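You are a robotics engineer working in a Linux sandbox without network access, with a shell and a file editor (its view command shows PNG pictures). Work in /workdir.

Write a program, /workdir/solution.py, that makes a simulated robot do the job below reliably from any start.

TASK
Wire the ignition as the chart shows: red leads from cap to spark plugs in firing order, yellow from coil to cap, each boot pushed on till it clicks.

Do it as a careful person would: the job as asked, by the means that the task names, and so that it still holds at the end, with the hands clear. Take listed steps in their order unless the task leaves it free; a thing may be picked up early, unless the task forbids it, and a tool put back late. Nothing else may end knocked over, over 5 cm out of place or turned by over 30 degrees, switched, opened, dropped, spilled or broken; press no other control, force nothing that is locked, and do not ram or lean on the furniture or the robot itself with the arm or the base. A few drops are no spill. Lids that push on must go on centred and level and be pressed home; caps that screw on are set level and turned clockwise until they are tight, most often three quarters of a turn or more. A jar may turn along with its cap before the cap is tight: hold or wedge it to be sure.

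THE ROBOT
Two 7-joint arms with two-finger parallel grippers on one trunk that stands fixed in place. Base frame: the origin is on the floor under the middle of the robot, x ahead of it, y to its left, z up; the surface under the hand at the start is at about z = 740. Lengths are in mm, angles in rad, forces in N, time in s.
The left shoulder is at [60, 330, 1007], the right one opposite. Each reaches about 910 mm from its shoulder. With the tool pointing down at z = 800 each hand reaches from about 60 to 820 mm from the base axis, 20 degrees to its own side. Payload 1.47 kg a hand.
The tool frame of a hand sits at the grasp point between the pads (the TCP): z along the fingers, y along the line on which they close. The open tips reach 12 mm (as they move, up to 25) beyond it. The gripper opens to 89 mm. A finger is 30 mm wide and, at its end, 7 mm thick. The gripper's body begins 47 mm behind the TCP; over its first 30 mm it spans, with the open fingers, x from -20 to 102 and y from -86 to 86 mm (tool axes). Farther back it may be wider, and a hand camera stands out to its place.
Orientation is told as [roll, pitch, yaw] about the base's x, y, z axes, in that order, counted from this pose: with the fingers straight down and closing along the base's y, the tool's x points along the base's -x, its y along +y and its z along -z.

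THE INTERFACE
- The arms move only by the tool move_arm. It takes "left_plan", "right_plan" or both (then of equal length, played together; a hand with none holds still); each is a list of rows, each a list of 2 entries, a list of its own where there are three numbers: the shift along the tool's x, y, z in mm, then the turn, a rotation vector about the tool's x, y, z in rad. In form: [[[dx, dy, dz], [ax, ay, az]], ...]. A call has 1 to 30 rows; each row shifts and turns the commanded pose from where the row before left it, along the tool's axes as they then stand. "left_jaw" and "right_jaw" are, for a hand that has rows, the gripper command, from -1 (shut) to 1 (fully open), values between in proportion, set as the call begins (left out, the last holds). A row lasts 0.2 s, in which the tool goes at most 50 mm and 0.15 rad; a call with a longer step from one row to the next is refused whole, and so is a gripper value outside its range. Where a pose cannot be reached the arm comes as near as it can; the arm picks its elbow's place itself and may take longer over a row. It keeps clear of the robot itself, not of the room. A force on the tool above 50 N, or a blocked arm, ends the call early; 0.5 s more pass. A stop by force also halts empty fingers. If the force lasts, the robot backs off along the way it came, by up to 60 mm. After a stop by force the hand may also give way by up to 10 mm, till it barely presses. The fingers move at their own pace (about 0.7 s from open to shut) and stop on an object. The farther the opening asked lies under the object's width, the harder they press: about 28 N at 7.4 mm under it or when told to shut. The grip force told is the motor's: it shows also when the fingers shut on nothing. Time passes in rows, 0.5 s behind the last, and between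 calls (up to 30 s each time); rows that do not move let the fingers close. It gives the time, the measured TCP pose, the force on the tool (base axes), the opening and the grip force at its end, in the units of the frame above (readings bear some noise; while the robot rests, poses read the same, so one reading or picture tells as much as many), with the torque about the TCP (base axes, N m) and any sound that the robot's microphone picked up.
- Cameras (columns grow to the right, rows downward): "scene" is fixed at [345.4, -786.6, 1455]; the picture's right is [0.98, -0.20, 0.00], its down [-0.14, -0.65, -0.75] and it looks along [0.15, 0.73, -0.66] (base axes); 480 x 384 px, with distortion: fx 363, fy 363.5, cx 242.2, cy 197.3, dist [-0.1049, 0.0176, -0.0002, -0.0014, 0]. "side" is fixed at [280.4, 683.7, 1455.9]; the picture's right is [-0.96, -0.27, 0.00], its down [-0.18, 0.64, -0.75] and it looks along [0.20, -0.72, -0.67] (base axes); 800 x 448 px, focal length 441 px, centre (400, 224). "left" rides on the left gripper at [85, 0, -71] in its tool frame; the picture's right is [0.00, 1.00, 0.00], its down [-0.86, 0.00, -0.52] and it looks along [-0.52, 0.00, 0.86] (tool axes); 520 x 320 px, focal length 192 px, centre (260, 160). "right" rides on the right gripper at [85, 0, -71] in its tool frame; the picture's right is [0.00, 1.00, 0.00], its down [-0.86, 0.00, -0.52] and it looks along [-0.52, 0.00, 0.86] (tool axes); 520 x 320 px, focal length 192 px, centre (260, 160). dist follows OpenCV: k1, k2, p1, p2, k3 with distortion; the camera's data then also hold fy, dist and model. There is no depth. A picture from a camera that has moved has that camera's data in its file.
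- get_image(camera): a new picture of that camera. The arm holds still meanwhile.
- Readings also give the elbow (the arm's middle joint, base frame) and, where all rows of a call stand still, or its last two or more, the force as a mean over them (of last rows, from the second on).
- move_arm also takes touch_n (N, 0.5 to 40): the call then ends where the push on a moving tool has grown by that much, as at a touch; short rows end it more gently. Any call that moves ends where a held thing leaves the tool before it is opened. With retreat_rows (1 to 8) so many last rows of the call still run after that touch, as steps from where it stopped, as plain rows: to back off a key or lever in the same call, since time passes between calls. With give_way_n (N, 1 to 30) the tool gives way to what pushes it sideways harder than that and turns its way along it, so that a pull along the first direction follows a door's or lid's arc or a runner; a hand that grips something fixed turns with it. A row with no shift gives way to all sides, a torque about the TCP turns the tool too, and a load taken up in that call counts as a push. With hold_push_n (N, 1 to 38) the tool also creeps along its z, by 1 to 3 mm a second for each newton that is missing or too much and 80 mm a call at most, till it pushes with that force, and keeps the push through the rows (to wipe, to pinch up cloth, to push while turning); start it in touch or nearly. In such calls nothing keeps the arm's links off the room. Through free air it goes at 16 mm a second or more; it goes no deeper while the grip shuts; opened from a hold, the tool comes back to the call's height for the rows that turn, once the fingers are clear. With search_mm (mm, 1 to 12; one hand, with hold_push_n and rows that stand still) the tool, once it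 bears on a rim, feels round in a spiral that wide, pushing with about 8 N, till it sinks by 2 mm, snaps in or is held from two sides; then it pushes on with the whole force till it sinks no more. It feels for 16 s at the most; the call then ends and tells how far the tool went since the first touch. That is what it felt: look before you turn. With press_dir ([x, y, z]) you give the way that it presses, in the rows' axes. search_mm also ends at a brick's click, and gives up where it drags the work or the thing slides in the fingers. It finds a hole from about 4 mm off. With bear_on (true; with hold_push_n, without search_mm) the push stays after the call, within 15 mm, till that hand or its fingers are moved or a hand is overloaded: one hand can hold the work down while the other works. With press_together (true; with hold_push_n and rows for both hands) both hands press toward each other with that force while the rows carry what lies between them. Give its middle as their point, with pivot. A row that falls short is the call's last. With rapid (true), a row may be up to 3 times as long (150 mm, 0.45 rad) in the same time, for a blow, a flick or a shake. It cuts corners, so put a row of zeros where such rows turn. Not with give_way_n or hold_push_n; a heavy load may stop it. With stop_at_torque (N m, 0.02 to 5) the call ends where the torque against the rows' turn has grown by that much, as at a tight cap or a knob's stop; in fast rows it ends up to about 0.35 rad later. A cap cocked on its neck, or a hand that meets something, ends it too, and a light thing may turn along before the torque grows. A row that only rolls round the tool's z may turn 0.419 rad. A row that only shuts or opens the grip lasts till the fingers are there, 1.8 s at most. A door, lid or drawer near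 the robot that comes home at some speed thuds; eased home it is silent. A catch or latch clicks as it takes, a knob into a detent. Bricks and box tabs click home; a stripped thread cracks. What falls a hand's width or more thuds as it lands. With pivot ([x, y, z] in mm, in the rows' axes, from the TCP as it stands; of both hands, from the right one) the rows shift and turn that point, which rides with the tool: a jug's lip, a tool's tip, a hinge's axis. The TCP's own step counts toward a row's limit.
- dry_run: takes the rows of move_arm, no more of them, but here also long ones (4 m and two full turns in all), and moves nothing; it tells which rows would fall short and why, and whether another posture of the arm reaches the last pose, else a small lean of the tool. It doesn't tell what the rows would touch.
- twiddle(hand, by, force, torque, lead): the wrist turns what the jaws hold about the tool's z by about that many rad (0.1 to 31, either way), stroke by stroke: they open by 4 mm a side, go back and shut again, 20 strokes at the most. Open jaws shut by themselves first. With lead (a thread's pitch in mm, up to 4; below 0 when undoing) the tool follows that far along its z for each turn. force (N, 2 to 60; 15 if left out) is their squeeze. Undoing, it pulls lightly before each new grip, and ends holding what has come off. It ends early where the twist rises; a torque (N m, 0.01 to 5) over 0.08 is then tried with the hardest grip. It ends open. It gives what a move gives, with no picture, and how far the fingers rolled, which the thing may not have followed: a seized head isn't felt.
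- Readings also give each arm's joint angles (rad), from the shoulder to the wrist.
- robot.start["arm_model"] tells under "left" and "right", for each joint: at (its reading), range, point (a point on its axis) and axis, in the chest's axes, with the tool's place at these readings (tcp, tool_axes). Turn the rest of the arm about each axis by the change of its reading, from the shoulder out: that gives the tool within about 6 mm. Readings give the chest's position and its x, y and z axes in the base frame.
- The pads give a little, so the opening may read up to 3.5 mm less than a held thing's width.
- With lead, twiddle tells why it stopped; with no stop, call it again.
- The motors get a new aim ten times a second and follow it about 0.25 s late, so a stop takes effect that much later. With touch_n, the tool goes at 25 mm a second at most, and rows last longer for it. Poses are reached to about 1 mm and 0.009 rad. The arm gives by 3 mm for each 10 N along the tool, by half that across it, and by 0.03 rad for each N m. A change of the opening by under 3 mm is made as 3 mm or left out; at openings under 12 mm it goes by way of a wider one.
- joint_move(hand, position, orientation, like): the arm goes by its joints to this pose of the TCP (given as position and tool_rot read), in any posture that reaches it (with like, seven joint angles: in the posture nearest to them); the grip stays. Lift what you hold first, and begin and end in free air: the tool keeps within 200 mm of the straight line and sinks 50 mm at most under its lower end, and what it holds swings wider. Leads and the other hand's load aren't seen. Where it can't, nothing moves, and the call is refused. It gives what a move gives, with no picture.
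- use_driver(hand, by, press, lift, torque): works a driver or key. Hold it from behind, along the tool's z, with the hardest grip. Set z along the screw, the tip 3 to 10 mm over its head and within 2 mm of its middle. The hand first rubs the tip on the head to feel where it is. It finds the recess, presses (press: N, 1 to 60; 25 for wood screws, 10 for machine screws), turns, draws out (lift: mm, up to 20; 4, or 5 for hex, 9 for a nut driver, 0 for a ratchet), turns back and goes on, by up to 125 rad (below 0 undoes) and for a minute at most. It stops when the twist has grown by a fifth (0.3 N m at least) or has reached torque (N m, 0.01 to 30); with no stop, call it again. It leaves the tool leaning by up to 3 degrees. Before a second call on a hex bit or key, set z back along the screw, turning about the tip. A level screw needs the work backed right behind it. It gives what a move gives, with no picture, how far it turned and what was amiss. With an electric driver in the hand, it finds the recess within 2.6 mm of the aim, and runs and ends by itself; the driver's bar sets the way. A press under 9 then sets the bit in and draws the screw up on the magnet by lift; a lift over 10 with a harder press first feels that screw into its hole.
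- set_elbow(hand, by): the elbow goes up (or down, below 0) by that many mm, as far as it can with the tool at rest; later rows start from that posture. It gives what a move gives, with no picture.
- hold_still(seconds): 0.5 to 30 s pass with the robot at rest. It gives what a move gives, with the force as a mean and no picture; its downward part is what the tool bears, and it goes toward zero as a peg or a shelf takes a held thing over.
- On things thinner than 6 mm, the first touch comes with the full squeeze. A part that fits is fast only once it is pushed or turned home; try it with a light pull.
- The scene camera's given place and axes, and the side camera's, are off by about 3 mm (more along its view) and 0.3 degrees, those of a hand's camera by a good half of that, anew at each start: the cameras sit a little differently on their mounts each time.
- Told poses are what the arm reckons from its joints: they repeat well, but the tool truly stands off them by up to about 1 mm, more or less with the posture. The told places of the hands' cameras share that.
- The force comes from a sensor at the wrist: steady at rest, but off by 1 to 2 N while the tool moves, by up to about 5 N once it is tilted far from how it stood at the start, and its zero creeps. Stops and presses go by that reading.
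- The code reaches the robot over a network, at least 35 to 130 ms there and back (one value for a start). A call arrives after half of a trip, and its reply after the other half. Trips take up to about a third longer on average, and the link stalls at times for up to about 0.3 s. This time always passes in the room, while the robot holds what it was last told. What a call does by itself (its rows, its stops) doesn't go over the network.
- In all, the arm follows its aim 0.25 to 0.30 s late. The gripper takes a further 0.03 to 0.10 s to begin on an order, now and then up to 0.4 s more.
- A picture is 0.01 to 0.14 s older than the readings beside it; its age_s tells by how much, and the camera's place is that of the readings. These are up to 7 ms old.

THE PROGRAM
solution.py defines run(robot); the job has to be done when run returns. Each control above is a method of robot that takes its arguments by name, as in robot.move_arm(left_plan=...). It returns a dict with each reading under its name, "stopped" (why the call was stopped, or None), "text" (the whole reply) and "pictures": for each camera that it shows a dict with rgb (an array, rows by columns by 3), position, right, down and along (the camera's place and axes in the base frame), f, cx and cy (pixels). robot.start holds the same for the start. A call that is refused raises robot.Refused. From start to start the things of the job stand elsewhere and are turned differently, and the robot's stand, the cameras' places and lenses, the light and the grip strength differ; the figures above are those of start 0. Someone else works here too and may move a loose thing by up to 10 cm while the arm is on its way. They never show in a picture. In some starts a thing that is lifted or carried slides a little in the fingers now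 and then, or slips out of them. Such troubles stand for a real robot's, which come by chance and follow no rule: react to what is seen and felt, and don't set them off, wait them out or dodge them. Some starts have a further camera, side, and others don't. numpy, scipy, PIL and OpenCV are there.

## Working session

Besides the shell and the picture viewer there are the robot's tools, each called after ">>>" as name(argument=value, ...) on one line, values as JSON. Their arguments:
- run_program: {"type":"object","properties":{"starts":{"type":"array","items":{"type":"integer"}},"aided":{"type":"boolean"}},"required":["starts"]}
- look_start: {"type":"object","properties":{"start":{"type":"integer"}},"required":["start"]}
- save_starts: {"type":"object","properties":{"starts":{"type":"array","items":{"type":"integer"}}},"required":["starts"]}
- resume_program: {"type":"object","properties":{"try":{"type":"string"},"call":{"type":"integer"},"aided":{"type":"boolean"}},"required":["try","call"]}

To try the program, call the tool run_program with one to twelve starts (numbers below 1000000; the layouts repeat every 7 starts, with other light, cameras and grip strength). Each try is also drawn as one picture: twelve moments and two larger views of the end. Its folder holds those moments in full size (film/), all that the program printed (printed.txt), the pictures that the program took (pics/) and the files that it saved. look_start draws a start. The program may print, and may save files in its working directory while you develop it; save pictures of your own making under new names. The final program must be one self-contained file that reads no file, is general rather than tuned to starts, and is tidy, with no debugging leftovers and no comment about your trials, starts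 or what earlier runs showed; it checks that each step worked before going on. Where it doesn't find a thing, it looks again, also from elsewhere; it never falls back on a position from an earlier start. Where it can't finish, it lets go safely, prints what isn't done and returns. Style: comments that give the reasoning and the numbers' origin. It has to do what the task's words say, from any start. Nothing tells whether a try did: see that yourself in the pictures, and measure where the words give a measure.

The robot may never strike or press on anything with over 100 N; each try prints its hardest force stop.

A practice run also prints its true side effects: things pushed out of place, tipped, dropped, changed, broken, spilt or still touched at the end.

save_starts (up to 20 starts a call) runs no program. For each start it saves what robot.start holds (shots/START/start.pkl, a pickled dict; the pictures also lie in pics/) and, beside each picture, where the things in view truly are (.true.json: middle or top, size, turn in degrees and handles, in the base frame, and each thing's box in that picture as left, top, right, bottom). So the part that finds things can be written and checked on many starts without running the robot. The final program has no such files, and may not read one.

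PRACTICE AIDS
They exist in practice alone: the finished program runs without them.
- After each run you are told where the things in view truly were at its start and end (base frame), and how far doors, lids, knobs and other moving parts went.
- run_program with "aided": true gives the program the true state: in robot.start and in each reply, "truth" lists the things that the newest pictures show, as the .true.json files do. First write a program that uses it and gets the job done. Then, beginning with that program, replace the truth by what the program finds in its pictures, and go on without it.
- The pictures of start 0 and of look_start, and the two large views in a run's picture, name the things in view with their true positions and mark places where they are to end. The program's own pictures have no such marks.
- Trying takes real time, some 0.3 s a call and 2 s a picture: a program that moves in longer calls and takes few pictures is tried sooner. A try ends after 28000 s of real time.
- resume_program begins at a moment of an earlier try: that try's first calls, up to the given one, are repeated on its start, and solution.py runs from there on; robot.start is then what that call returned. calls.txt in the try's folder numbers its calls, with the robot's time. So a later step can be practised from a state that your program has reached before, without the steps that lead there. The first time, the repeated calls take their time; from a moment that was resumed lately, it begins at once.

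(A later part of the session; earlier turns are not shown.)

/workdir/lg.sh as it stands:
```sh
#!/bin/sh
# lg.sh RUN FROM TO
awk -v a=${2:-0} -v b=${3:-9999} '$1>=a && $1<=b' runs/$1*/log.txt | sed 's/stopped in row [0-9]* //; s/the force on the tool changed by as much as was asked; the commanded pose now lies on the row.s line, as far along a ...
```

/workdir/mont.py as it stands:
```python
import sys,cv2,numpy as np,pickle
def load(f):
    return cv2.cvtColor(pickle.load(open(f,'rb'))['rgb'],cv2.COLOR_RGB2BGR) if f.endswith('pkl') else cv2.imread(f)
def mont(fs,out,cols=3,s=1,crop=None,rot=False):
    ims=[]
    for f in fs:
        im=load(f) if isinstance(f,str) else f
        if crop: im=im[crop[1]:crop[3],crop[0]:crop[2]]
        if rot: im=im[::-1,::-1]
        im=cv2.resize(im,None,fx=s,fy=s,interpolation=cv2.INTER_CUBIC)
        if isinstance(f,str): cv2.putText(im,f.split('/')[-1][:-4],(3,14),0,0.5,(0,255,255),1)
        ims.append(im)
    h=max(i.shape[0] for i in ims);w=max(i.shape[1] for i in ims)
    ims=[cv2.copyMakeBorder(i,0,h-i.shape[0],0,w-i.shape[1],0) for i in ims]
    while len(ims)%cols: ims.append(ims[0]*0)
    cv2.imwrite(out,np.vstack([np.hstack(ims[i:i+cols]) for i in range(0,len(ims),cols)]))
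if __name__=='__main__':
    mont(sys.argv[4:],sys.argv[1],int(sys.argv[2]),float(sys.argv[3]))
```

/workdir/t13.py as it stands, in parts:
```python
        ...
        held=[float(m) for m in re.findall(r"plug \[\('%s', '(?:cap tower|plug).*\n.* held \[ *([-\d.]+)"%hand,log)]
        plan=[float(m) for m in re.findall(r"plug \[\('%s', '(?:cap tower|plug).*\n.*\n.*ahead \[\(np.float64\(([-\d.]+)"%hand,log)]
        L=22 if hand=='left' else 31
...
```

```bash
cd /workdir && cat src/f_job.py src/z_dev.py exp16.py
```

```text
# ---------------------------------------------------------------------------------- the job

def parked(hand):
    """Out of the other hand's way and over nothing."""
    return make_pose((330, 420 * SIDE[hand], 1000), 0, 30)


def other_hand(hand):
    return 'right' if hand == 'left' else 'left'


class Job:
    MAX_ROUNDS = 70         # ten boots and a dozen drags, with ample room for second tries
    PATIENCE = 30           # drags in a row, after which any lead that can be gripped will do
    HIGH = TABLE_Z + 150    # a boot is carried at this height, over the loops of the finished leads

    def __init__(self, robot):
        self.hands = Hands(robot)
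        self.panel = self.table = None
        self.sockets, self.leads = [], []
        self.free_end = {}              # socket -> where the boot meant for it was last seen
        self.carried = {}               # hand -> the grip by which it has lifted a boot
        self.deeds = []                 # the grips and goals tried since the last boot went on
        self.drags = Counter()          # and the drags, for each berth
        self.failures = 0               # in a row; they vary the viewpoint and the choices

    # ------------------------------------------------------------------ looking

    def find_panel(self):
        """Spots the panel from above, then fits it in two close pictures from each hand."""
        hands = self.hands
        for x, y, lean in ((370, 170, 42), (400, 260, 48), (340, 120, 34), (420, 330, 38)):
            hands.move_both({hand: [make_pose((x, y * side, 1090), 0, lean)] for hand, side in SIDE.items()}, gap=OPEN)
            far = [hands.view(hand) for hand in SIDE]
            guess = spot_panel(far)
            if guess is None:
                continue
            self.table, views = find_table(far), []
            # Before the coil and the cap for the left hand, before the plugs for the right.
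            for hand, ys in (('left', (65, -15)), ('right', (-115, -195))):
                hands.move(other_hand(hand), parked(other_hand(hand)))
                pictures = []
                for spot, lean in (((-105, ys[0], 175), 45), ((-90, ys[1], 115), 60)):
                    hands.move(hand, make_pose(guess.world(spot), guess.yaw, lean))
                    pictures.append(hands.picture(hand))
                hands.side_shift[hand] = camera_side_shift(pictures)
                views += [View(picture, hands.side_shift[hand]) for picture in pictures]
                hands.shift(hand, 110 * UP)
            self.panel = fit_panel(guess, views)
            if self.panel is not None:
                self.panel.origin[2] = TABLE_Z          # it stands on the table; the fit's height was slack only
                self.sockets = self.panel.sockets()
                return
        raise Trouble('the trainer was not found')

    def survey(self):
        """Looks down on the whole table with both hands; after a failure, from somewhere else."""
        x, y = ((355, 170), (375, 260), (340, 130), (385, 210))[self.failures % 4]
        self.hands.move_both({hand: [make_pose((x, y * side, 1090), 0, 22)] for hand, side in SIDE.items()}, gap=OPEN)
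        scene = Scene([self.hands.view(hand) for hand in SIDE], self.panel, self.sockets, self.table)
        for socket in self.sockets:
            if socket.filled and scene.shows_empty(socket, self.panel):
                print('A boot has come off the', socket.name)
                socket.filled = False
        self.leads = in_lane_order(self.open_leads(scene), self.leads, self.panel)
        return Planner(scene, self.leads, self.panel, self.sockets)

    def open_leads(self, scene):
        """The leads in the scene that still have a boot to be put on."""
        loose = {colour: sum(s.colour == colour and not s.filled and not s.mate.filled for s in self.sockets) // 2
                 for colour in CABLE_LENGTH}
        found = scene.find_leads(loose, self.leads)
        leads = [lead for lead in found if len(lead.boots) == 2]

        def add_lone(colour, kinds, last=None, anchor=None):
            lone = [lead for lead in found if lead.colour == colour and lead.boots[0].kind in kinds
                    and not any(boot.covers(lead.boots[0].middle) for other in leads for boot in other.boots)]
            if lone:
                leads.append(min(lone, key=lambda lead: lead.cost + (0 if last is None else np.linalg.norm(lead.boots[0].middle - last) / 10)))
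                leads[-1].anchor = anchor

        # A lead with one end seated shows as a lone boot: the one nearest to where that boot last lay.
        for socket in self.sockets:
            if socket.mate.filled and not socket.filled:
                add_lone(socket.colour, [socket.boot], self.free_end.get(socket), socket.mate)
        # Any loose lead that is still missing has one end out of sight.
        for colour, count in loose.items():
            for _ in range(count - sum(lead.colour == colour and lead.anchor is None for lead in leads)):
                add_lone(colour, BOOT_LENGTH)
        self.free_end.update({lead.anchor.mate: lead.boots[0].middle for lead in leads if lead.anchor})
        return leads

    def look_again(self, grip, lead, hand):
        """The grip as a close picture shows it. The lead may have been moved since the survey."""
        scene = Scene([self.hands.view(hand)], self.panel, self.sockets, self.table)
        if grip.boot is None:
            steps = grid(np.arange(-6, 6.1, 0.5), [-10.0, -5, 0, 5, 10])
            lines = (grip.spot + steps[:, :1] * heading(grip.yaw + 90))[:, None] + heading(grip.yaw + steps[:, 1:]) * np.arange(-16, 17, 4)[:, None]
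            cover = scene.sample(lines)[lead.colour].mean(1)
            if cover.max() < 0.7:
                raise Trouble('the cable is no longer where it was')
            across, turn = steps[cover > 0.95 * cover.max()].mean(0)
            return replace(grip, spot=grip.spot + across * heading(grip.yaw + 90), yaw=grip.yaw + turn)
        old = grip.boot
        boot = scene.fit_boot(old.kind, old.middle, old.yaw, reach=8.0)
        if boot.fit < min(0.3, 0.8 * old.fit) or boot.cable[lead.colour] < 0.4 * old.cable[lead.colour]:
            raise Trouble('the boot is no longer where it was')
        along = (grip.spot - old.middle) @ heading(old.yaw)
        return replace(grip, spot=boot.middle + along * heading(boot.yaw), yaw=grip.yaw + wrap(boot.yaw - old.yaw), boot=boot)

    def mouth_ahead(self, hand, grip):
        """How far ahead of the TCP the held boot's mouth shows, if its axis is still at the grip's height."""
        view, pose = self.hands.view(hand), self.hands.pose(hand)
        top = TABLE_Z + 2 * BOOT_RADIUS[grip.boot.kind] - grip.pose[2]
        places = grid(np.arange(20, 80, 0.25), np.linspace(-3, 3, 5))
        line = pose[:3] + top * UP + places[:, :1] * heading(pose[3]) + places[:, 1:] * heading(pose[3] + 90)
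        brightness = np.minimum(view.at(view.rgb, line)[:, 0], 0.9).reshape(-1, 5).mean(1)
        edge = np.argmax(np.convolve(brightness, [1] * 8 + [-1] * 8, 'valid')) + 7.5
        return 20 + 0.25 * edge

    # ------------------------------------------------------------------ handling

    def travel(self, routes, **options):
        if not self.hands.move_both(routes, **options):
            raise Trouble(self.hands.reply['stopped'] or 'an arm fell short of its goal')

    def take(self, hand, grip, lead):
        """Looks closely, comes down round the lead and shuts the fingers. Gives the grip as made."""
        hands = self.hands
        grip = self.look_again(grip, lead, hand)
        self.travel({hand: [grip.route[1], grip.above(24.0)]}, step=30.0, gap=grip.opening)
        hands.move(hand, grip.pose, step=5.0, touch_n=8)
        if hands.pose(hand)[2] > grip.pose[2] + 2.5:
            hands.move(hand, grip.route[1])
            raise Trouble('a finger landed on something')
        hands.set_gap(hand, 0)
        # The rubber gives: a boot reads 13 to 19 mm, a cable about 5.
        if not (10 < hands.gap(hand) < 21.5 if grip.boot else 2 < hands.gap(hand) < 9):
            hands.set_gap(hand, OPEN)
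            hands.move(hand, grip.route[1])
            raise Trouble('the fingers did not shut on the lead alone')
        grip.pose = hands.pose(hand)
        return grip

    def let_go(self, hand):
        self.hands.set_gap(hand, OPEN)
        self.hands.shift(hand, 140 * UP)

    def drag(self, hand, grip, lead, route):
        """A lead slides with under 1 N. The hand lets go where it meets more than would pull a boot off."""
        grip = self.take(hand, grip, lead)
        if not self.hands.move(hand, moved(grip.pose, 6 * UP), *route[1:], step=10.0, touch_n=7):
            print('   drag ended', self.hands.pose(hand) - route[-1], self.hands.reply[hand + '_wrist_force'])
        self.let_go(hand)

    def rake(self, hand, hook, route):
        """The fingers feel their way in and down; the next survey tells whether the cable came along."""
        hands = self.hands
        _, low, over, down = hook.route
        self.travel({hand: [moved(low, 25 * UP)]}, step=20.0, gap=0)
        hands.move(hand, low, over, step=8.0, touch_n=5)
        hands.shift(hand, (down - over)[:3] - 2 * self.panel.axes[0], step=4.0, touch_n=5)
        height = max(hands.pose(hand)[2] - down[2], 0) + 0.8
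        hands.move(hand, moved(route[-1], height * UP), step=8.0, touch_n=12)
        hands.move(hand, moved(route[-1], 20 * UP), moved(route[-1], 140 * UP), step=30.0)

    def at_socket(self, grip, socket, depth):
        """The pose that has the held boot this far on the terminal."""
        return grip.carrying(socket.tip + depth * self.panel.axes[0], self.panel.yaw, socket.roll)

    def carry_route(self, pose, grip, socket):
        """From this pose up, round to the socket's line, and down before it."""
        stand = self.at_socket(grip, socket, -socket.stand_off)
        way_up = np.cos(np.radians(socket.roll)) * UP - np.sin(np.radians(socket.roll)) * self.panel.axes[1]
        over = moved(stand, way_up * max(self.HIGH - stand[2], 2.5 * socket.roll, 0) / way_up[2])
        lifted = pose + 0.15 * (over - pose)
        return [make_pose((*lifted[:2], over[2]), *lifted[3:]), over, stand]

    def waiting_route(self, grip):
        """For the yellow lead's second boot while the first goes on the coil: over the red loops, clear of
        the other hand, and turned so that the cable between the two makes an easy arc."""
        wait = grip.carrying(self.panel.world((-150, -100, 150)), self.panel.yaw - 60)
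        return [make_pose((*grip.pose[:2], self.HIGH), grip.yaw, grip.lean), wait, wait]

    def plug(self, lead, tasks):
        """Takes a boot with each hand named, then brings them to their sockets one after the other.
        tasks gives the grip and the socket for each hand."""
        hands = self.hands
        for hand, (grip, socket) in tasks.items():
            self.travel({hand: [grip.lookout]})
            self.carried[hand] = self.take(hand, grip, lead)
        self.travel({hand: [moved(grip.pose, 30 * UP)] for hand, grip in self.carried.items()}, step=12.0)
        print('   ahead', [(round((g.boot.mouth - g.pose[:3]) @ heading(g.yaw), 1), self.mouth_ahead(h, g), hands.gap(h)) for h, g in self.carried.items()])
        for hand, (_, socket) in tasks.items():
            grip = self.carried[hand]
            routes = {other: self.waiting_route(held) for other, held in self.carried.items()}
            routes[hand] = self.carry_route(hands.pose(hand), grip, socket)
            self.travel({other: route[:2] for other, route in routes.items()}, step=25.0)
            print('   later', self.mouth_ahead(hand, grip), hands.gap(hand))
            self.travel({hand: routes[hand][2:]}, step=12.0)
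            self.push_on(hand, grip, socket)
            socket.filled = True
            self.free_end[socket.mate] = max((boot.middle for boot in lead.boots), key=lambda end: np.linalg.norm(end - grip.boot.middle))
            self.withdraw(hand)

    def push_on(self, hand, grip, socket):
        """Pushes the held boot on till it clicks. A first, light push tells the bore from the rim."""
        hands, inward, depth = self.hands, self.panel.axes[0], BOOT_DEPTH[socket.boot]
        hands.latched = False
        # The bore takes the terminal from 3 mm off. A boot pivots up or down between the pads, hardly sideways.
        for across, up in ((0, 0), (0, -3), (0, 3), (3, 0), (-3, 0), (0, -6), (0, 6)):
            aim = moved(self.at_socket(grip, socket, 0.0), across * self.panel.axes[1] + up * UP)
            self.travel({hand: [moved(aim, -10 * inward)]}, step=20.0)
            hands.move(hand, moved(aim, (depth + 8) * inward), step=5.0, touch_n=8)
            print('   sunk', (hands.pose(hand) - aim).round(1), hands.reply[hand + '_wrist_force'])
            if hands.reply['stopped'] and (hands.pose(hand) - aim)[:3] @ inward > 0.4 * depth:
                hands.press(hand, aim, inward, latched=True)
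                print('   push', (hands.pose(hand) - aim).round(1), hands.reply[hand + '_wrist_force'], hands.latched)
            if hands.latched:
                return
            hands.move(hand, moved(aim, -10 * inward), step=8.0)
        hands.move(hand, *self.carry_route(hands.pose(hand), grip, socket)[:0:-1], step=15.0)
        raise Trouble(f'the boot did not go on the {socket.name}')

    def take_back(self, socket):
        """Pulls a boot off again and lays it far out to its side, which draws the lead's other end into the open.
        That end may hang over the table's edge, so the lead is lifted by its whole length on the way."""
        hands, hand, panel = self.hands, socket.hand, self.panel
        place = panel.world((-150, 400 if hand == 'left' else -500, BOOT_RADIUS[socket.boot]))
        grip = work_grip(socket.colour, Boot(socket.boot, place, panel.yaw + 90 * SIDE[hand], 1.0, {}))
        seat = self.at_socket(grip, socket, BOOT_DEPTH[socket.boot])
        way_in = self.way_out(seat)[::-1] + [seat]
        _, over, stand = self.carry_route(grip.pose, grip, socket)
        high = grip.above(CABLE_LENGTH[socket.colour] + 10)
        way_back = [stand, over, make_pose((*over[:2], high[2]), *over[3:]), high, grip.above(20.0)]
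        if not self.set_out({hand: way_in + way_back}):
            raise Trouble(f'the boot on the {socket.name} is out of reach')
        self.travel({hand: way_in[1:2]}, gap=ROUND_BOOT)
        hands.move(hand, seat, step=5.0, touch_n=8)
        hands.set_gap(hand, 0)
        hands.latched = True
        if 10 < hands.gap(hand) < 21.5:
            hands.press(hand, seat, -panel.axes[0], latched=False)
        self.carried[hand] = grip
        if hands.latched:
            self.withdraw(hand)
            raise Trouble(f'the boot did not come off the {socket.name}')
        socket.filled = False
        self.travel({hand: way_back[:2]}, step=12.0)
        self.travel({hand: way_back[2:]}, step=20.0)
        self.clear_hands()

    def way_out(self, seat):
        """Straight back along the fingers, between the neighbouring boots, and then up."""
        out = moved(seat, -45 * tool_axes(seat)[:, 2])
        return [out, moved(out, 70 * UP - 30 * self.panel.axes[0])]

    def withdraw(self, hand):
        del self.carried[hand]
        self.hands.set_gap(hand, ROUND_BOOT)
        self.hands.move(hand, *self.way_out(self.hands.pose(hand)), step=25.0)
        if self.carried:
            self.travel({hand: [parked(hand)]})

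    def clear_hands(self):
        """Lays what is still carried back where it was taken, and brings the hands up."""
        hands = self.hands
        routes = {}
        for hand, grip in self.carried.items():
            if hands.gap(hand) > 8:
                now = hands.pose(hand)
                rise = np.clip(np.linalg.norm(now[:2] - grip.pose[:2]), 0, self.HIGH - grip.pose[2])
                routes[hand] = [moved(now, max(grip.pose[2] + rise - now[2], 0) * UP), moved(grip.pose, rise * UP), moved(grip.pose, 20 * UP)]
        if routes and hands.move_both(routes, step=25.0):
            for hand in routes:
                hands.move(hand, moved(self.carried[hand].pose, 2 * UP), step=6.0, touch_n=6)
        self.carried.clear()
        for hand in SIDE:
            if hands.pose(hand)[2] < TABLE_Z + 160:
                self.let_go(hand)

    # ------------------------------------------------------------------ choosing

    def set_out(self, routes):
        """Readies the arms for these routes, sends the first hand on its way and parks an idle one.
        Declines what is out of reach, and what has twice been done before to no avail."""
        deed = np.hstack([[100 * SIDE[hand], *route[2], *route[-1]] for hand, route in routes.items()])
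        if sum(len(old) == len(deed) and np.abs(old - deed).max() < 8 for old in self.deeds) >= 2:
            return False
        postures = {hand: self.hands.posture_for(hand, route) for hand, route in routes.items()}
        if any(joints is None for joints in postures.values()):
            return False
        self.deeds.append(deed)
        for hand in SIDE:
            self.hands.take_posture(hand, postures[hand] if hand in routes else self.hands.posture_for(hand, [parked(hand)]))
        self.travel({hand: routes.get(hand, [parked(hand)])[:1] for hand in SIDE}, gap=OPEN)
        return True

    def try_drag(self, planner, chores, forced=False):
        """Makes the first drag that can be made for one of these boots, if there is one."""
        for lead, boot in chores:
            for grip, route in planner.drags(lead, boot, forced):
                for hand in sorted(SIDE, key=lambda hand: -SIDE[hand] * (grip.spot[1] + route[-1][1])):
                    if self.set_out({hand: grip.route + route}):
                        print('drag', 'F' * forced, hand, lead.colour, boot.kind, boot.middle[:2].round(), 'by', type(grip).__name__, grip.boot and grip.boot.kind, 'raised' * grip.raised, grip.spot[:2].round(), round(grip.yaw), grip.lean, route[-1].round())
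                        self.drags[planner.berths[boot].name] += 1
                        if isinstance(grip, Hook):
                            self.rake(hand, grip, route)
                        else:
                            self.drag(hand, grip, lead, route)
                        return True
        return False

    def try_plug(self, planner, socket, lead):
        """Takes this lead to the socket, if it can be gripped. The yellow one is too short to stay on the
        table with one end seated: it would spring out over the edge. So each hand takes one of its boots."""
        if lead.colour == 'yellow' and lead.anchor is None:
            left, right = (work_grip(lead.colour, boot) for boot in sorted(lead.boots, key=lambda boot: -boot.middle[1]))
            options = [{'left': (left, socket), 'right': (right, socket.mate)}]
        else:
            options = [{hand: (work_grip(lead.colour, boot), socket)} for boot in lead.boots if boot.kind == socket.boot
                       for hand in (socket.hand, other_hand(socket.hand))]
        for tasks in options:
            routes = {}
            for hand, (grip, goal) in tasks.items():
                route = grip.route + (self.waiting_route(grip) if routes else [])
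                routes[hand] = route + self.carry_route(route[-1], grip, goal) + [self.at_socket(grip, goal, BOOT_DEPTH[goal.boot] + 10)]
            if all(planner.is_free(grip, lead) for grip, _ in tasks.values()) and self.set_out(routes):
                print('plug', [(hand, goal.name, grip.boot.middle.round(), round(grip.yaw)) for hand, (grip, goal) in tasks.items()])
                self.plug(lead, tasks)
                self.drags.clear()
                self.deeds.clear()
                return True
        return False

    def round(self, planner, socket):
        """One deed toward filling this socket."""
        anchor = socket.mate if socket.mate.filled else None
        # The lead nearest the panel goes first: its loop then hangs behind those that still wait.
        choices = [lead for lead in planner.leads[::-1] if lead.anchor is anchor and lead.colour == socket.colour]
        chores = planner.chores(self.drags)
        loose = [(lead, boot) for lead, boot in chores if lead.anchor is None]
        amiss = [(lead, boot) for lead, boot in loose if not planner.lies_well(lead, boot)]
        if anchor is None and amiss and sum(self.drags.values()) < self.PATIENCE:
            if self.try_drag(planner, loose) or self.try_drag(planner, amiss, forced=True):
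                return
        if any(self.try_plug(planner, socket, lead) for lead in choices if anchor or len(lead.boots) == 2):
            return
        # The yellow lead is too stiff to stay where a drag has bent it to.
        if anchor and (socket.colour == 'yellow' or self.failures >= 3 or sum(self.drags.values()) >= 5):
            self.take_back(anchor)
            return
        if not choices:
            raise Trouble(f'the lead for the {socket.name} is not to be seen')
        lead = choices[0]
        own = [(lead, boot) for boot in lead.boots]
        others = [other for boot in lead.boots for other in planner.in_the_way(work_grip(lead.colour, boot), lead)]
        if not (self.try_drag(planner, own) or self.try_drag(planner, others, forced=True) or self.try_drag(planner, loose)
                or self.failures and self.try_drag(planner, own, forced=True)):
            raise Trouble(f'the lead for the {socket.name} cannot be gripped')

    def work(self):
        self.find_panel()
        for _ in range(self.MAX_ROUNDS):
            try:
                planner = self.survey()
                socket = next((socket for socket in self.sockets if not socket.filled), None)
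                if socket is None:
                    return
                self.round(planner, socket)
                self.failures = 0
            except Trouble as trouble:
                print('Trying again:', trouble)
                self.failures += 1
                if self.failures > 6:
                    raise
                self.clear_hands()
        raise Trouble('too many tries')


def run(robot):
    job = Job(robot)
    try:
        job.work()
    except Trouble as trouble:
        print('Giving up:', trouble)
    job.clear_hands()
    job.hands.move_both({hand: [parked(hand)] for hand in SIDE})
    for socket in job.sockets:
        if not socket.filled:
            print('Not done: no boot on the', socket.name)


# ---- development hooks
import builtins, pickle, time
np.set_printoptions(precision=1, suppress=True, linewidth=160)
RESUME = None
_st = open('state.txt', 'w'); _log = open('log.txt', 'w'); _n = [0]; _H = [None]
def print(*a):
    builtins.print('%4.0f' % (_H[0].reply['time_s'] if _H[0] else 0), *a, file=_log, flush=True)
    if str(a[0]).startswith(('Trying', 'Giving', 'Not done', 'All', 'A boot')): builtins.print(*a)
_call = Hands.call
def call(self, c, **k):
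    _H[0] = self; ok = _call(self, c, **k)
    if 'like' in k: print('      joint_move', k['hand'], np.round(self.reply[k['hand'] + '_joint angles'], 2).tolist())
    r = self.reply
    if (r['stopped'] and 'as much as was asked' not in r['stopped']) or r.get('heard'): print('      stop', r['stopped'], r.get('heard'))
    return ok
Hands.call = call
_mb = Hands.move_both
def move_both(self, routes, *a, **k):
    ok = _mb(self, routes, *a, **k)
    for h, ps in routes.items():
        e = self.pose(h) - ps[-1]; e[3] = wrap(e[3])
        if (not self.reply['stopped'] and np.abs(e).max() > 3) or VERBOSE: print('      OFF', h, ps[-1], e, np.round(self.reply[h + '_joint angles'], 2).tolist(), self.reply[h + '_wrist_force'])
    return ok
VERBOSE = 0
Hands.move_both = move_both
def picture(self, hand):
    r = self.robot.get_image(camera=hand)
    if r.get('truth'):
        T = [t for t in r['truth'] if 'boot' in t['name']]; p = self.pose(hand)
        if T and self.gap(hand) < 22:
            t = min(T, key=lambda t: np.linalg.norm(t['centre'] - p[:3])); d = t['centre'] - p[:3]
            print('      held', np.array([d @ heading(p[3]), d @ heading(p[3] + 90), d[2]]), 'tilt', t['tilt'])
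    return r['pictures'][hand]
Hands.picture = picture
_survey = Job.survey
def survey(self):
    P = self.panel
    builtins.print('%4.0f' % self.hands.reply['time_s'], 'STATE', repr(dict(t=round(self.hands.reply['time_s'], 1), panel=[round(float(x), 2) for x in (*P.origin[:2], P.yaw, TABLE_Z, P.mark)], table=[float(x) for x in self.table],
        shift={h: round(float(x), 2) for h, x in self.hands.side_shift.items()}, filled=[s.filled for s in self.sockets], yaw={h: round(float(x)) for h, x in self.hands.yaw.items()},
        free={self.sockets.index(s): x.round().tolist() for s, x in self.free_end.items()})), file=_st, flush=True)
    former = self.leads; p = _survey(self); _n[0] += 1
    print('SURVEY', _n[0], ' | '.join(l.colour[0] + '%.0f ' % l.cost + ' '.join('%s(%.0f,%.0f,%.0f)' % (b.kind[0].upper(), *b.middle[:2], b.yaw) for b in l.boots) for l in self.leads))
    return p
Job.survey = survey
_Scene = Scene.find_leads
def find_leads(self, loose, former=()):
    L = _Scene(self, loose, former)
    xs, ys = np.arange(680, 270, -1.4), np.arange(580, -660, -1.4)
    P = grid(xs, ys, [TABLE_Z + 6]).reshape(len(xs), len(ys), 3)
    w = [(v.sees(P) / np.linalg.norm(P - v.position, axis=-1) ** 30)[..., None] for v in self.views]
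    im = sum(v.at(v.rgb, P) * b for v, b in zip(self.views, w)) / (sum(w) + 1e-200); im = np.clip(im[..., ::-1] * 160, 0, 255).astype('u1').copy()
    px = lambda p: (int((580 - p[1]) / 1.4), int((680 - p[0]) / 1.4))
    for i, l in enumerate(L):
        c = [(255, 0, 0), (0, 255, 0), (255, 255, 0), (255, 0, 255), (255, 255, 255), (0, 128, 255), (0, 0, 0)][i % 7]
        for p in l.path[::2]: cv2.circle(im, px(p), 1, c, -1)
        for b in l.boots: cv2.line(im, px(b.rear), px(b.mouth), c, 1); cv2.circle(im, px(b.mouth), 3 + 2 * (b.kind == 'long'), c, 1)
    cv2.putText(im, str(_n[0] + 1), (40, 30), 0, .8, (0, 0, 0), 2); cv2.imwrite('s%02d.jpg' % (_n[0] + 1), im)
    return L
Scene.find_leads = find_leads
_fp = Job.find_panel
def find_panel(self):
    if RESUME:
        _H[0] = self.hands
        self.panel = Panel(*RESUME['panel']); self.table = RESUME['table']; self.hands.side_shift = RESUME['shift']; self.hands.yaw = RESUME['yaw']
        self.sockets = self.panel.sockets()
        for s, f in zip(self.sockets, RESUME['filled']): s.filled = f
        self.free_end = {self.sockets[k]: np.array(x) for k, x in RESUME['free'].items()}
        return
    _fp(self); print('panel', self.panel.origin, round(self.panel.yaw, 2), round(self.panel.mark, 1), self.table, self.hands.side_shift)
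Job.find_panel = find_panel
_pf = Hands.posture_for
def posture_for(self, hand, route):
    t = time.process_time(); q = _pf(self, hand, route)
    if q is None: print('      no reach', hand, route[min(2, len(route) - 1)].round(), route[-1].round(), '%.2f' % (time.process_time() - t))
    return q
Hands.posture_for = posture_for
# stress test: let go of a carried boot at a random point
_travel = Job.travel; _R = [None, set()]
P_DROP = {25.0: 0.3, 12.0: 0.12}
def travel(self, routes, **o):
    if _R[0] is None: _R[0] = np.random.default_rng(int(self.hands.reply['time_s'] * 1000))
    r = _R[0]; key = sum(s.filled for s in self.sockets)
    if self.carried and set(routes) <= set(self.carried) and key not in _R[1] and r.random() < P_DROP.get(o.get('step'), 0) and self.hands.pose(list(routes)[0])[2] > TABLE_Z + 45:
        _R[1].add(key); f = r.uniform(0.3, 1); part = {}
        for h, route in routes.items():
            path = between([self.hands.pose(h), *route], 10, 4); part[h] = path[:max(int(f * len(path)), 1)][::-3][::-1]
        _travel(self, part, **o); h = r.choice(list(self.carried))
        print('   DROP', h, key, self.hands.pose(h)); builtins.print('DROP at', round(self.hands.reply['time_s']), h, key, self.hands.pose(h).round())
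        self.hands.set_gap(h, OPEN); self.hands.set_gap(h, 0)
        raise Trouble('dropped on purpose')
    return _travel(self, routes, **o)
Job.travel = travel
```

```bash
cd /workdir && ./lg.sh 026_start0 0 720 190
```

```text
  24 panel [559.1  24.7 740. ] 0.29 21.9 ((290.0), (-644.0), (534.0)) {'left': (-2.416233090530664), 'right': (-0.8428720083246349)}
  27 SURVEY 1 r3 L(315,-216,-92) S(325,314,89) | r2 S(379,132,89) L(373,-400,-90) | r1 S(548,151,73) L(433,-367,-102) | r1 S(526,304,89) L(530,-227,-89) | y1 S(545,-65,-100) S(612,301,78)
  32 drag  right red long [ 315. -216.] by Grip long  [ 315. -220.] -92 0.0 [ 334. -420.  768.  -90.    0.    0.]
  53 SURVEY 2 r3 S(321,114,91) L(335,-418,-88) | r-5 S(379,132,88) L(373,-400,-89) | r-6 S(548,152,74) L(433,-366,-101) | r-7 L(530,-226,-90) S(527,305,88) | y-6 S(612,301,78) S(545,-64,-100
  58 drag  right red short [548. 152.] by Grip None  [496. -22.] -105 0.0 [424. -23. 766. -90.   0.   0.]
  73 SURVEY 3 r-4 S(321,113,90) L(335,-418,-88) | r-5 S(379,132,90) L(373,-399,-90) | r2 S(438,157,85) L(401,-374,-93) | r-7 L(529,-226,-90) S(526,304,88) | y-6 S(545,-64,-98) S(611,301,78)
  76       joint_move right [0.82, -0.76, -0.12, 2.42, -0.36, 1.2, 0.8]
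  79 drag  right red long [ 401. -374.] by Grip None  [ 405. -311.] 88 0.0 [ 425. -353.  766.   90.    0.    0.]
  94 SURVEY 4 r-3 S(321,113,91) L(335,-418,-88) | r-4 S(379,132,89) L(373,-400,-89) | r2 S(429,116,91) L(423,-417,-94) | r-6 L(530,-226,-89) S(526,304,89) | y-6 S(545,-64,-100) S(611,302,77)
  99 drag  left red short [526. 304.] by Grip short  [526. 308.] 89 0.0 [468. 308. 768.  90.   0.   0.]
 114 SURVEY 5 r-4 S(321,113,91) L(335,-418,-88) | r-5 L(373,-400,-90) S(379,132,88) | r-6 S(430,116,91) L(423,-417,-94) | r1 L(531,-216,-86) S(464,310,93) | y-6 S(546,-64,-99) S(611,301,77)
 117       joint_move right [1.88, -1.13, -0.62, 2.35, -0.96, 1.74, 1.38]
 119 drag  right red long [ 531. -216.] by Hook None  [ 541. -169.] 0 58.0 [ 466. -169.  766.    0.   58.    0.]
 134 SURVEY 6 r-5 S(321,113,91) L(335,-418,-88) | r-6 S(379,132,88) L(373,-399,-90) | r-7 S(430,116,92) L(422,-416,-93) | r1 L(501,-216,-92) S(439,307,104) | y-7 S(546,-64,-100) S(612,302,77
 137 drag  right red long [ 501. -216.] by Hook None  [ 518. -169.] 0 58.0 [ 467. -169.  766.    0.   58.    0.]
 151 SURVEY 7 r-3 S(321,113,91) L(335,-417,-88) | r-5 S(379,131,90) L(373,-399,-89) | r-6 S(430,116,92) L(423,-417,-94) | r2 L(463,-217,-103) S(410,298,111) | y-6 S(546,-64,-99) S(611,301,78
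 154       joint_move left [0.14, -0.82, 0.34, 2.44, 0.09, 1.13, 0.4]
 156       joint_move right [1.16, -0.81, -0.33, 2.4, -0.56, 1.3, 0.99]
 160 drag  left red short [410. 298.] by Grip short  [408. 302.] 111 0.0 [468. 302. 768.  90.   0.   0.]
 174 SURVEY 8 r-4 S(321,113,92) L(335,-417,-87) | r-5 S(379,132,89) L(373,-399,-90) | r-7 S(430,116,92) L(423,-416,-94) | r2 L(464,-230,-100) S(466,299,92) | y-6 S(546,-64,-100) S(611,302,77
 179 drag  left yellow short [611. 302.] by Grip short  [612. 306.] 77 0.0 [343. 492. 768. 123.   0.   0.]
 205 SURVEY 9 r-4 S(321,113,91) L(335,-417,-88) | r-5 S(379,131,88) L(373,-399,-90) | r-6 S(430,116,92) L(423,-417,-94) | r2 L(453,-229,-99) | y2 S(517,162,-62) S(351,491,113)
 210 drag  right red long [ 453. -229.] by Grip long raised [ 452. -233.] -99 0.0 [ 471. -420.  774.  -90.    0.    0.]
 231 SURVEY 10 r-4 S(321,113,92) L(335,-417,-88) | r-5 S(379,131,88) L(373,-399,-90) | r-6 S(424,116,96) L(417,-416,-94) | r2 L(473,-418,-89) | y3 S(516,-11,-63) S(379,330,103)
 236 drag  left yellow short [379. 330.] by Grip short  [378. 334.] 103 0.0 [343. 492. 768. 123.   0.   0.]
 256 SURVEY 11 r-5 S(321,113,91) L(335,-418,-88) | r-6 S(379,131,89) L(373,-399,-90) | r-7 L(417,-416,-94) S(424,116,97) | r12 L(443,158,82) S(467,-371,-82) | y6 S(438,134,-86) S(339,489,116
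 259       joint_move right [0.46, -0.76, 0.12, 2.44, -0.13, 1.14, 0.61]
 263 drag  right red long [443. 158.] by Grip long raised [447. 185.] 82 0.0 [ 472. -443.  774.  -18.    0.    0.]
 302 SURVEY 12 r-4 S(311,113,93) L(323,-418,-90) | r4 S(351,120,94) L(342,-410,-95) | r-2 S(409,109,94) L(402,-426,-92) | r7 S(462,-418,-2) | y-4 S(430,126,-85) S(339,483,107)
 306       joint_move left [0.46, -0.77, 0.12, 2.44, -0.13, 1.14, 0.6]
 310 drag  left red short [311. 113.] by Grip short  [311. 117.] 93 0.0 [331. 128. 768.  90.   0.   0.]
 318    drag ended [-0.3  0.3  6.7 -0.2  0.2 -0.4] [-1.0, 0.7, 0.9]
 323 SURVEY 13 r-4 L(330,-405,-90) S(338,125,87) | r-4 L(344,-411,-89) S(358,121,92) | r-6 S(409,108,94) L(402,-422,-92) | r14 L(491,-570,11) | y-4 S(430,125,-82) S(340,483,110)
 327       joint_move right [0.81, -0.77, -0.11, 2.44, -0.36, 1.19, 0.8]
 330 drag  right red long [ 344. -411.] by Grip None  [ 351. -317.] 87 0.0 [ 379. -321.  766.   90.    0.    0.]
 344 SURVEY 14 r-5 S(339,125,89) L(329,-406,-91) | r2 S(357,115,93) L(371,-417,-94) | r2 L(418,115,72) S(402,-429,-93) | r14 L(491,-569,17) | y-4 S(430,125,-84) S(341,483,109)
 349 drag  left red short [357. 115.] by Grip None  [360.  61.] -87 0.0 [377.  70. 766. -90.   0.   0.]
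 363 SURVEY 15 r-3 S(337,125,89) L(330,-405,-89) | r-6 S(372,127,94) L(360,-404,-94) | r-5 L(402,-422,-92) S(409,108,95) | r13 L(498,-594,9) | y-4 S(430,125,-84) S(340,483,108)
 369 drag  right red long [ 360. -404.] by Grip None  [ 362. -342.] 91 0.0 [ 380. -353.  766.   90.    0.    0.]
 382       stop None thud
 382 SURVEY 16 r-5 S(336,125,90) L(330,-405,-88) | r-5 S(360,116,95) L(372,-415,-91) | r-5 S(410,108,93) L(403,-423,-94) | r5 L(507,-633,-16) S(398,-262,46) | y-4 S(430,125,-82) S(340,483,10
 387 drag  left red short [360. 116.] by Grip None  [365.  62.] -85 0.0 [377.  70. 766. -90.   0.   0.]
 400 SURVEY 17 r-4 S(336,125,89) L(330,-405,-89) | r-5 L(373,-408,-88) S(378,124,91) | r-5 S(410,109,94) L(403,-422,-94) | r-3 L(507,-632,-17) S(397,-260,47) | y-4 S(430,125,-81) S(340,483,1
 405 drag  left red short [410. 109.] by Grip None  [414.  55.] -89 0.0 [423.  70. 766. -90.   0.   0.]
 423 SURVEY 18 r-4 S(337,125,89) L(330,-406,-88) | r-6 S(378,124,89) L(373,-408,-90) | r-4 L(404,-408,-94) S(418,123,93) | r-3 L(507,-633,-16) S(397,-261,46) | y-4 S(438,127,-76) S(341,483,1
 426       joint_move right [1.51, -0.93, -0.51, 2.38, -0.75, 1.47, 1.18]
 430 drag  right red long [ 404. -408.] by Grip long raised [ 404. -412.] -94 0.0 [ 426. -420.  774.  -90.    0.    0.]
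 438    drag ended [ 0.   0.  -0.5  0.2 -0.3 -0.1] [0.5, 0.1, 1.4]
 443 SURVEY 19 r-4 L(330,-406,-89) S(337,125,89) | r-5 S(380,123,89) L(374,-408,-89) | r3 S(418,114,90) L(427,-417,-88) | r-3 L(506,-632,-16) S(395,-261,45) | y-4 S(438,127,-77) S(341,483,11
 447       joint_move right [0.46, -0.75, 0.12, 2.42, -0.13, 1.15, 0.59]
 449 drag  right red short [ 395. -261.] by Grip short raised [ 398. -258.] 45 0.0 [469. 128. 774.  90.   0.   0.]
 478 SURVEY 20 r2 L(389,-360,-87) S(332,166,86) | r3 S(395,121,86) L(408,-409,-85) | r6 L(427,-418,-88) S(426,108,22) | r1 S(470,129,78) L(363,-389,-101) | y-4 S(436,127,-80) S(340,483,109)
 481       joint_move right [1.16, -0.81, -0.34, 2.4, -0.56, 1.31, 0.98]
 485 drag  right red long [ 389. -360.] by Grip None  [ 357. -173.] 109 0.0 [ 333. -174.  766.   90.    0.    0.]
 498 SURVEY 21 r-5 S(332,168,90) L(379,-358,-74) | r-5 S(395,122,86) L(409,-409,-85) | r6 L(428,-418,-90) S(425,109,24) | r-7 S(470,129,80) L(348,-386,-103) | y-4 S(435,126,-78) S(340,483,10
 504 drag  right red long [ 379. -358.] by Grip None  [ 353. -266.] 104 0.0 [ 334. -321.  766.   90.    0.    0.]
 518 SURVEY 22 r3 S(333,114,89) L(336,-417,-91) | r-6 S(395,121,86) L(408,-409,-84) | r5 L(428,-418,-88) S(425,108,23) | r2 L(301,-435,-115) S(478,62,66) | y-4 S(435,127,-78) S(340,483,111)
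 524 drag  right red long [ 408. -409.] by Grip None  [ 399. -347.] 102 0.0 [ 380. -353.  766.   90.    0.    0.]
 537 SURVEY 23 r-5 S(333,115,90) L(336,-416,-88) | r1 S(394,115,88) L(377,-416,-93) | r5 L(428,-418,-89) S(426,108,27) | r-7 S(479,62,66) L(301,-437,-109) | y-4 S(435,127,-78) S(340,483,109)
 543 drag  left red short [394. 115.] by Grip None  [392.  61.] -95 0.0 [377.  70. 766. -90.   0.   0.]
 556 SURVEY 24 r-5 S(333,115,90) L(335,-416,-88) | r1 S(374,125,96) L(380,-407,-92) | r-6 S(415,114,90) L(427,-417,-88) | r-6 S(478,62,62) L(302,-437,-108) | y-4 S(435,127,-79) S(339,483,107
 562 drag  left yellow short [435. 127.] by Grip None  [426. 180.] 99 0.0 [510. 234. 766. 123.   0.   0.]
 578 SURVEY 25 r-5 S(333,115,90) L(336,-417,-88) | r-7 S(374,125,95) L(380,-407,-92) | r-5 S(415,114,92) L(428,-417,-88) | r-6 S(479,62,62) L(302,-437,-106) | y1 S(540,190,-52) S(333,497,120
 583 drag  left red short [479.  62.] by Grip short  [481.  66.] 62 0.0 [469. 128. 768.  90.   0.   0.]
 598 SURVEY 26 r-4 S(333,115,90) L(336,-417,-89) | r-7 S(374,125,96) L(379,-407,-92) | r-6 S(415,114,92) L(428,-417,-88) | r1 S(470,129,76) L(315,-376,-110) | y-6 S(540,190,-52) S(333,496,11
 601       joint_move right [1.88, -1.13, -0.62, 2.35, -0.96, 1.73, 1.37]
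 604 drag F right red long [ 315. -376.] by Grip None  [445.  14.] 66 0.0 [445. -26. 766.  66.   0.   0.]
 618 SURVEY 27 r-4 S(332,114,90) L(335,-417,-90) | r-6 S(374,125,96) L(379,-407,-92) | r-7 L(427,-417,-89) S(414,115,90) | r1 S(481,85,70) L(295,-405,-118) | y-6 S(540,189,-51) S(333,495,118
 624 drag  right red long [ 295. -405.] by Grip None  [446. -27.] 66 0.0 [469.  -1. 766.  90.   0.   0.]
 639 SURVEY 28 r-4 L(336,-417,-89) S(333,115,90) | r-6 S(374,125,94) L(379,-406,-92) | r-6 S(415,114,88) L(428,-417,-88) | r1 L(317,-383,-111) S(479,116,84) | y-6 S(540,189,-52) S(333,495,11
 643 drag  right red long [ 317. -383.] by Grip None  [ 444. -109.] 62 0.0 [ 470. -109.  766.   90.    0.    0.]
 657 SURVEY 29 r-4 L(336,-417,-94) S(333,114,90) | r-5 S(374,125,95) L(379,-407,-92) | r-5 S(415,114,90) L(428,-417,-88) | r2 L(314,-355,-136) S(454,122,95) | y-6 S(541,189,-50) S(333,495,11
 659       joint_move right [1.64, -0.98, -0.56, 2.36, -0.82, 1.55, 1.23]
 664 drag  right red long [ 314. -355.] by Grip long  [ 295. -374.] -136 0.0 [ 472. -443.  768.  -90.    0.    0.]
 684 SURVEY 30 r-3 S(333,115,87) L(336,-417,-92) | r-6 S(374,126,95) L(379,-406,-92) | r-6 S(414,114,89) L(428,-416,-88) | r3 L(473,-418,-88) S(465,109,81) | y-6 S(540,190,-51) S(332,496,119
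 687       joint_move right [1.16, -0.82, -0.33, 2.41, -0.56, 1.3, 0.98]
 690 plug [('left', 'cap tower for plug 4', ([465., 109., 750.]), 81)]
 696       held [ 16.3   0.1 -19.5] tilt 94
 696    ahead [((36.5), (38.625), 13.2)]
 698    DROP left 0 [462.9  56.3 889.4  58.3  29.9   6.9]
 699       stop None thud
 700 Trying again: dropped on purpose
 706 SURVEY 31 r-5 S(333,115,91) L(336,-416,-94) | r-6 S(374,125,95) L(379,-405,-92) | r-7 S(414,115,90) L(428,-416,-89) | r1 S(436,108,76) L(475,-412,-74) | y-6 S(540,189,-52) S(334,496,121
 710       joint_move right [1.43, -1.17, -0.57, 2.41, -0.86, 1.59, 1.01]
 713 drag F right red short [414. 115.] by Grip None  [ 428. -338.] -90 0.0 [ 428. -283.  766.  -90.    0.    0.]
```

```bash
cd /workdir && for r in runs/024_start* runs/026_start*; do echo $r $(grep -c ' drag ' $r/log.txt) $(grep -m1 ' plug ' $r/log.txt | cut -c1-5) $(grep -c 'drag ended' $r/log.txt) $(awk '/ plug /{exit} / drag /{n++} END{print n}' $r/log.txt) $(tail -1 $r/log.txt | cut -c1-5); done; cat sv.py
```

```text
runs/024_start27 9 203 0 8 537
runs/024_start28 24 224 0 9 818
runs/024_start29 30 442 0 20 974
runs/024_start30 14 290 0 13 614
runs/024_start31 13 283 0 12 636
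runs/024_start32 17 352 0 17 424
runs/024_start33 13 277 0 12 608
runs/026_start0 39 690 2 31 1322
runs/026_start1 31 561 3 24 1015
runs/026_start3 19 337 0 12 803
runs/026_start4 23 394 2 17 797
runs/026_start5 10 209 0 8 604
runs/026_start6 73 297 15 12 1468
import sys,glob
from mont import mont
d=glob.glob(f'runs/{sys.argv[1]}*')[0] if '_' in sys.argv[1] else sorted(glob.glob(f'runs/{sys.argv[1]}*'))[0]
fs=sorted(glob.glob(d+'/s[0-9][0-9].jpg'))
if len(sys.argv)>2: fs=[f for f in fs if int(f[-6:-4]) in eval(sys.argv[2])]
import cv2
mont([cv2.imread(f)[:,30:800] for f in fs],'v/a.png',2 if len(fs)<=8 else 3,1 if len(fs)<=8 else .8)
```

```bash
cd /workdir && python3 sv.py 026_start0 '[8,9,10,11,12,13]'
```

```text
(no output)
```

View /workdir/v/a.png

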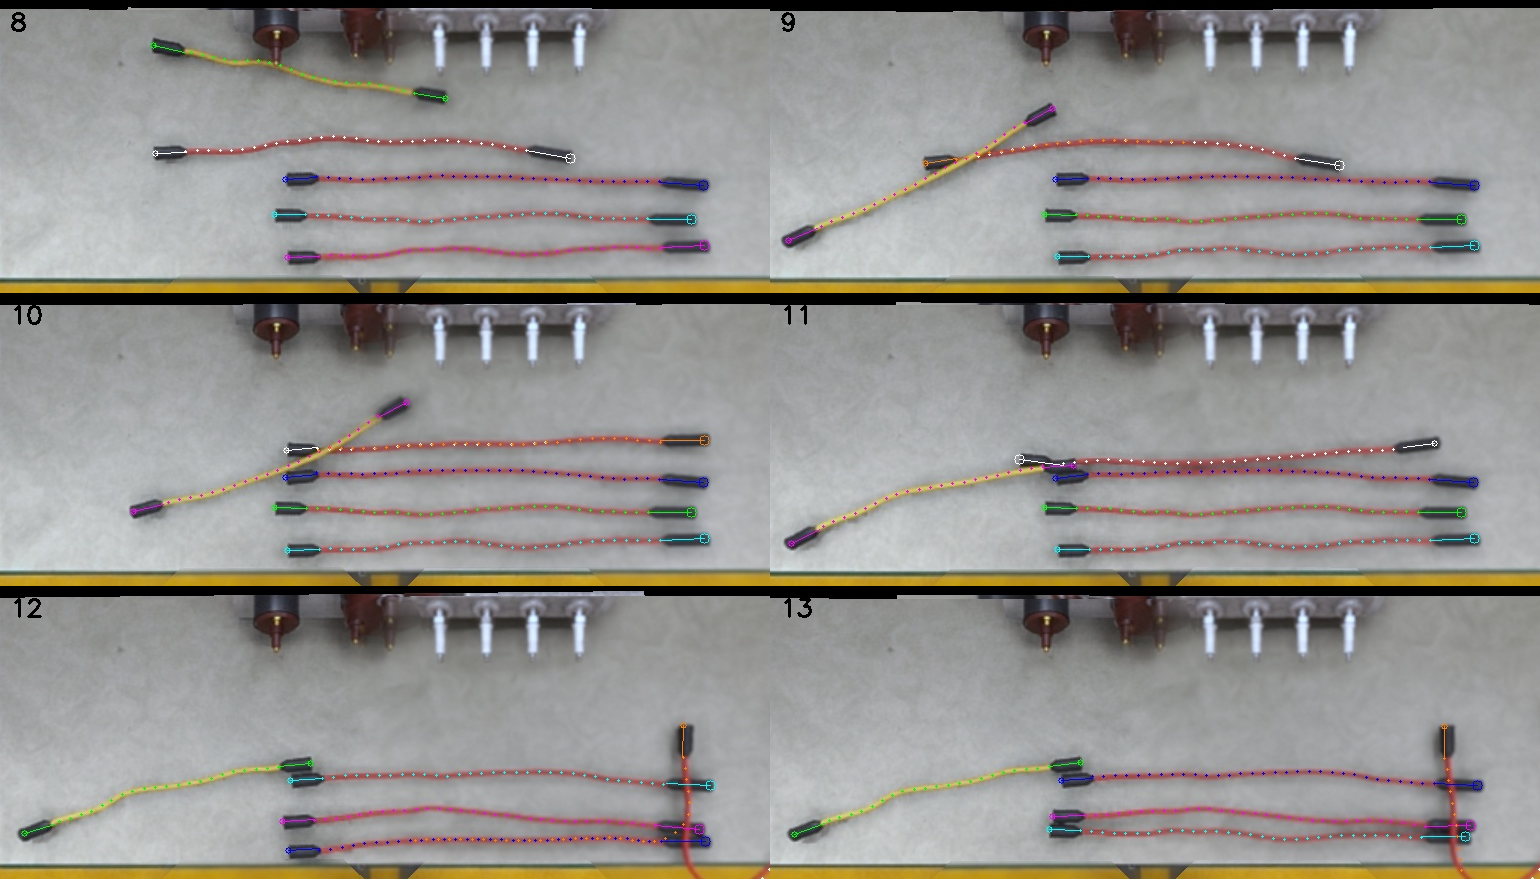

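```bash
cd /workdir && grep -l -i "left the\|slip\|leaves the" runs/*/log.txt runs/*/printed.txt 2>/dev/null; for f in $(grep -l -i "left the\|slip\|leaves the" runs/*/log.txt); do echo == $f; grep -n -i -B4 -A3 "stop.*\(left the\|slip\|leaves the\)" $f | sed 's/np.float64//g; s/array//g' | cut -c1-230; done
```

```text
runs/019_start25/log.txt
runs/024_start28/log.txt
runs/024_start31/log.txt
runs/019_start25/printed.txt
runs/024_start28/printed.txt
runs/024_start31/printed.txt
== runs/019_start25/log.txt
133- 600 SURVEY 25 y-3 S(548,185,-57) S(344,495,118) | r16 L(323,-358,-98)
134- 606 plug [('right', 'plug 1', ([ 323., -358.,  749.]), -98)]
135- 612       held [ 10.   -0.2 -21.6] tilt 90
136- 612    ahead [((42.3), (41.375), 17.9)]
137: 615       stop stopped in row 10 (right hand): the held thing left the tool; the commanded pose is now the measured one thud
138: 615 Trying again: stopped in row 10 (right hand): the held thing left the tool; the commanded pose is now the measured one
139- 619 SURVEY 26 y0 S(549,185,-58) S(345,495,119)
140- 619 Trying again: the lead for the plug 1 is not to be seen
141- 622 SURVEY 27 y-3 S(344,496,118) S(548,186,-58)
== runs/024_start28/log.txt
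51- 316 SURVEY 13 r-2 S(324,110,93) L(332,-416,-90) | r-5 S(379,108,91) L(374,-418,-89) | r8 L(415,-354,-76) | y-4 S(528,164,-63) S(353,490,118)
52- 320       joint_move right [1.88, -1.13, -0.62, 2.34, -0.96, 1.74, 1.36]
53- 322 plug [('right', 'plug 2', ([ 415., -354.,  749.]), -76)]
54- 329    ahead [((42.2), (42.375), 17.5)]
55: 330       stop stopped in row 5 (right hand): the held thing left the tool; the commanded pose is now the measured one thud
56: 330 Trying again: stopped in row 5 (right hand): the held thing left the tool; the commanded pose is now the measured one
57- 336 SURVEY 14 r-2 S(325,110,90) L(332,-416,-90) | r-6 S(380,109,93) L(375,-418,-89) | r10 L(388,-351,-86) | y-3 S(353,491,119) S(529,165,-64)
58- 338       joint_move right [1.17, -1.03, -0.5, 2.44, -0.72, 1.42, 0.87]
59- 341 drag  left yellow short [529. 165.] by Grip short [526. 169.] -64 55.0 [541. 192. 770. -58.  55.   0.]
--
111- 676    push [20.1 -0.1 -0.2 -0.1 -0.1 -0.3] [2.2, 0.0, -0.3] True
112- 681 SURVEY 33 r-1 L(323,-400,-94) S(327,125,96) | y-3 S(548,179,-56) S(348,490,120) | r17 L(355,-349,-88)
113- 685       joint_move right [1.5, -0.93, -0.51, 2.38, -0.76, 1.47, 1.17]
114- 688 drag  right red long [ 355. -349.] by Grip long [ 355. -353.] -88 0.0 [ 476. -385.  768.  -68.    0.    0.]
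115: 695       stop stopped in row 8 (right hand): the held thing left the tool; the commanded pose is now the measured one None
116: 695 Trying again: stopped in row 8 (right hand): the held thing left the tool; the commanded pose is now the measured one
117- 700 SURVEY 34 r-2 S(328,126,94) L(324,-399,-94) | y-5 S(549,178,-56) S(348,490,120) | r13 L(409,-360,-77)
118- 703       joint_move right [1.7, -1.32, -0.6, 2.38, -1.0, 1.82, 1.15]
119- 706 plug [('right', 'plug 2', ([ 409., -360.,  749.]), -77)]
== runs/024_start31/log.txt
89- 501    push [23.7  0.6 -0.5  0.6  0.  -0.5] [3.5, 0.2, -2.8] True
90- 507 SURVEY 20 y-2 S(543,188,-56) S(344,497,122) | r17 L(320,-360,-99)
91- 512 plug [('right', 'plug 1', ([ 320., -360.,  749.]), -99)]
92- 519    ahead [((42.7), (37.875), 11.8)]
93: 519       stop stopped in row 1 (right hand): the held thing left the tool; the commanded pose is now the measured one None
94: 519 Trying again: stopped in row 1 (right hand): the held thing left the tool; the commanded pose is now the measured one
95- 526 SURVEY 21 y-5 S(544,188,-58) S(344,497,121) | r17 L(319,-355,-101)
96- 530 plug [('right', 'plug 1', ([ 319., -355.,  749.]), -101)]
97- 537    ahead [((42.2), (40.375), 17.5)]
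```

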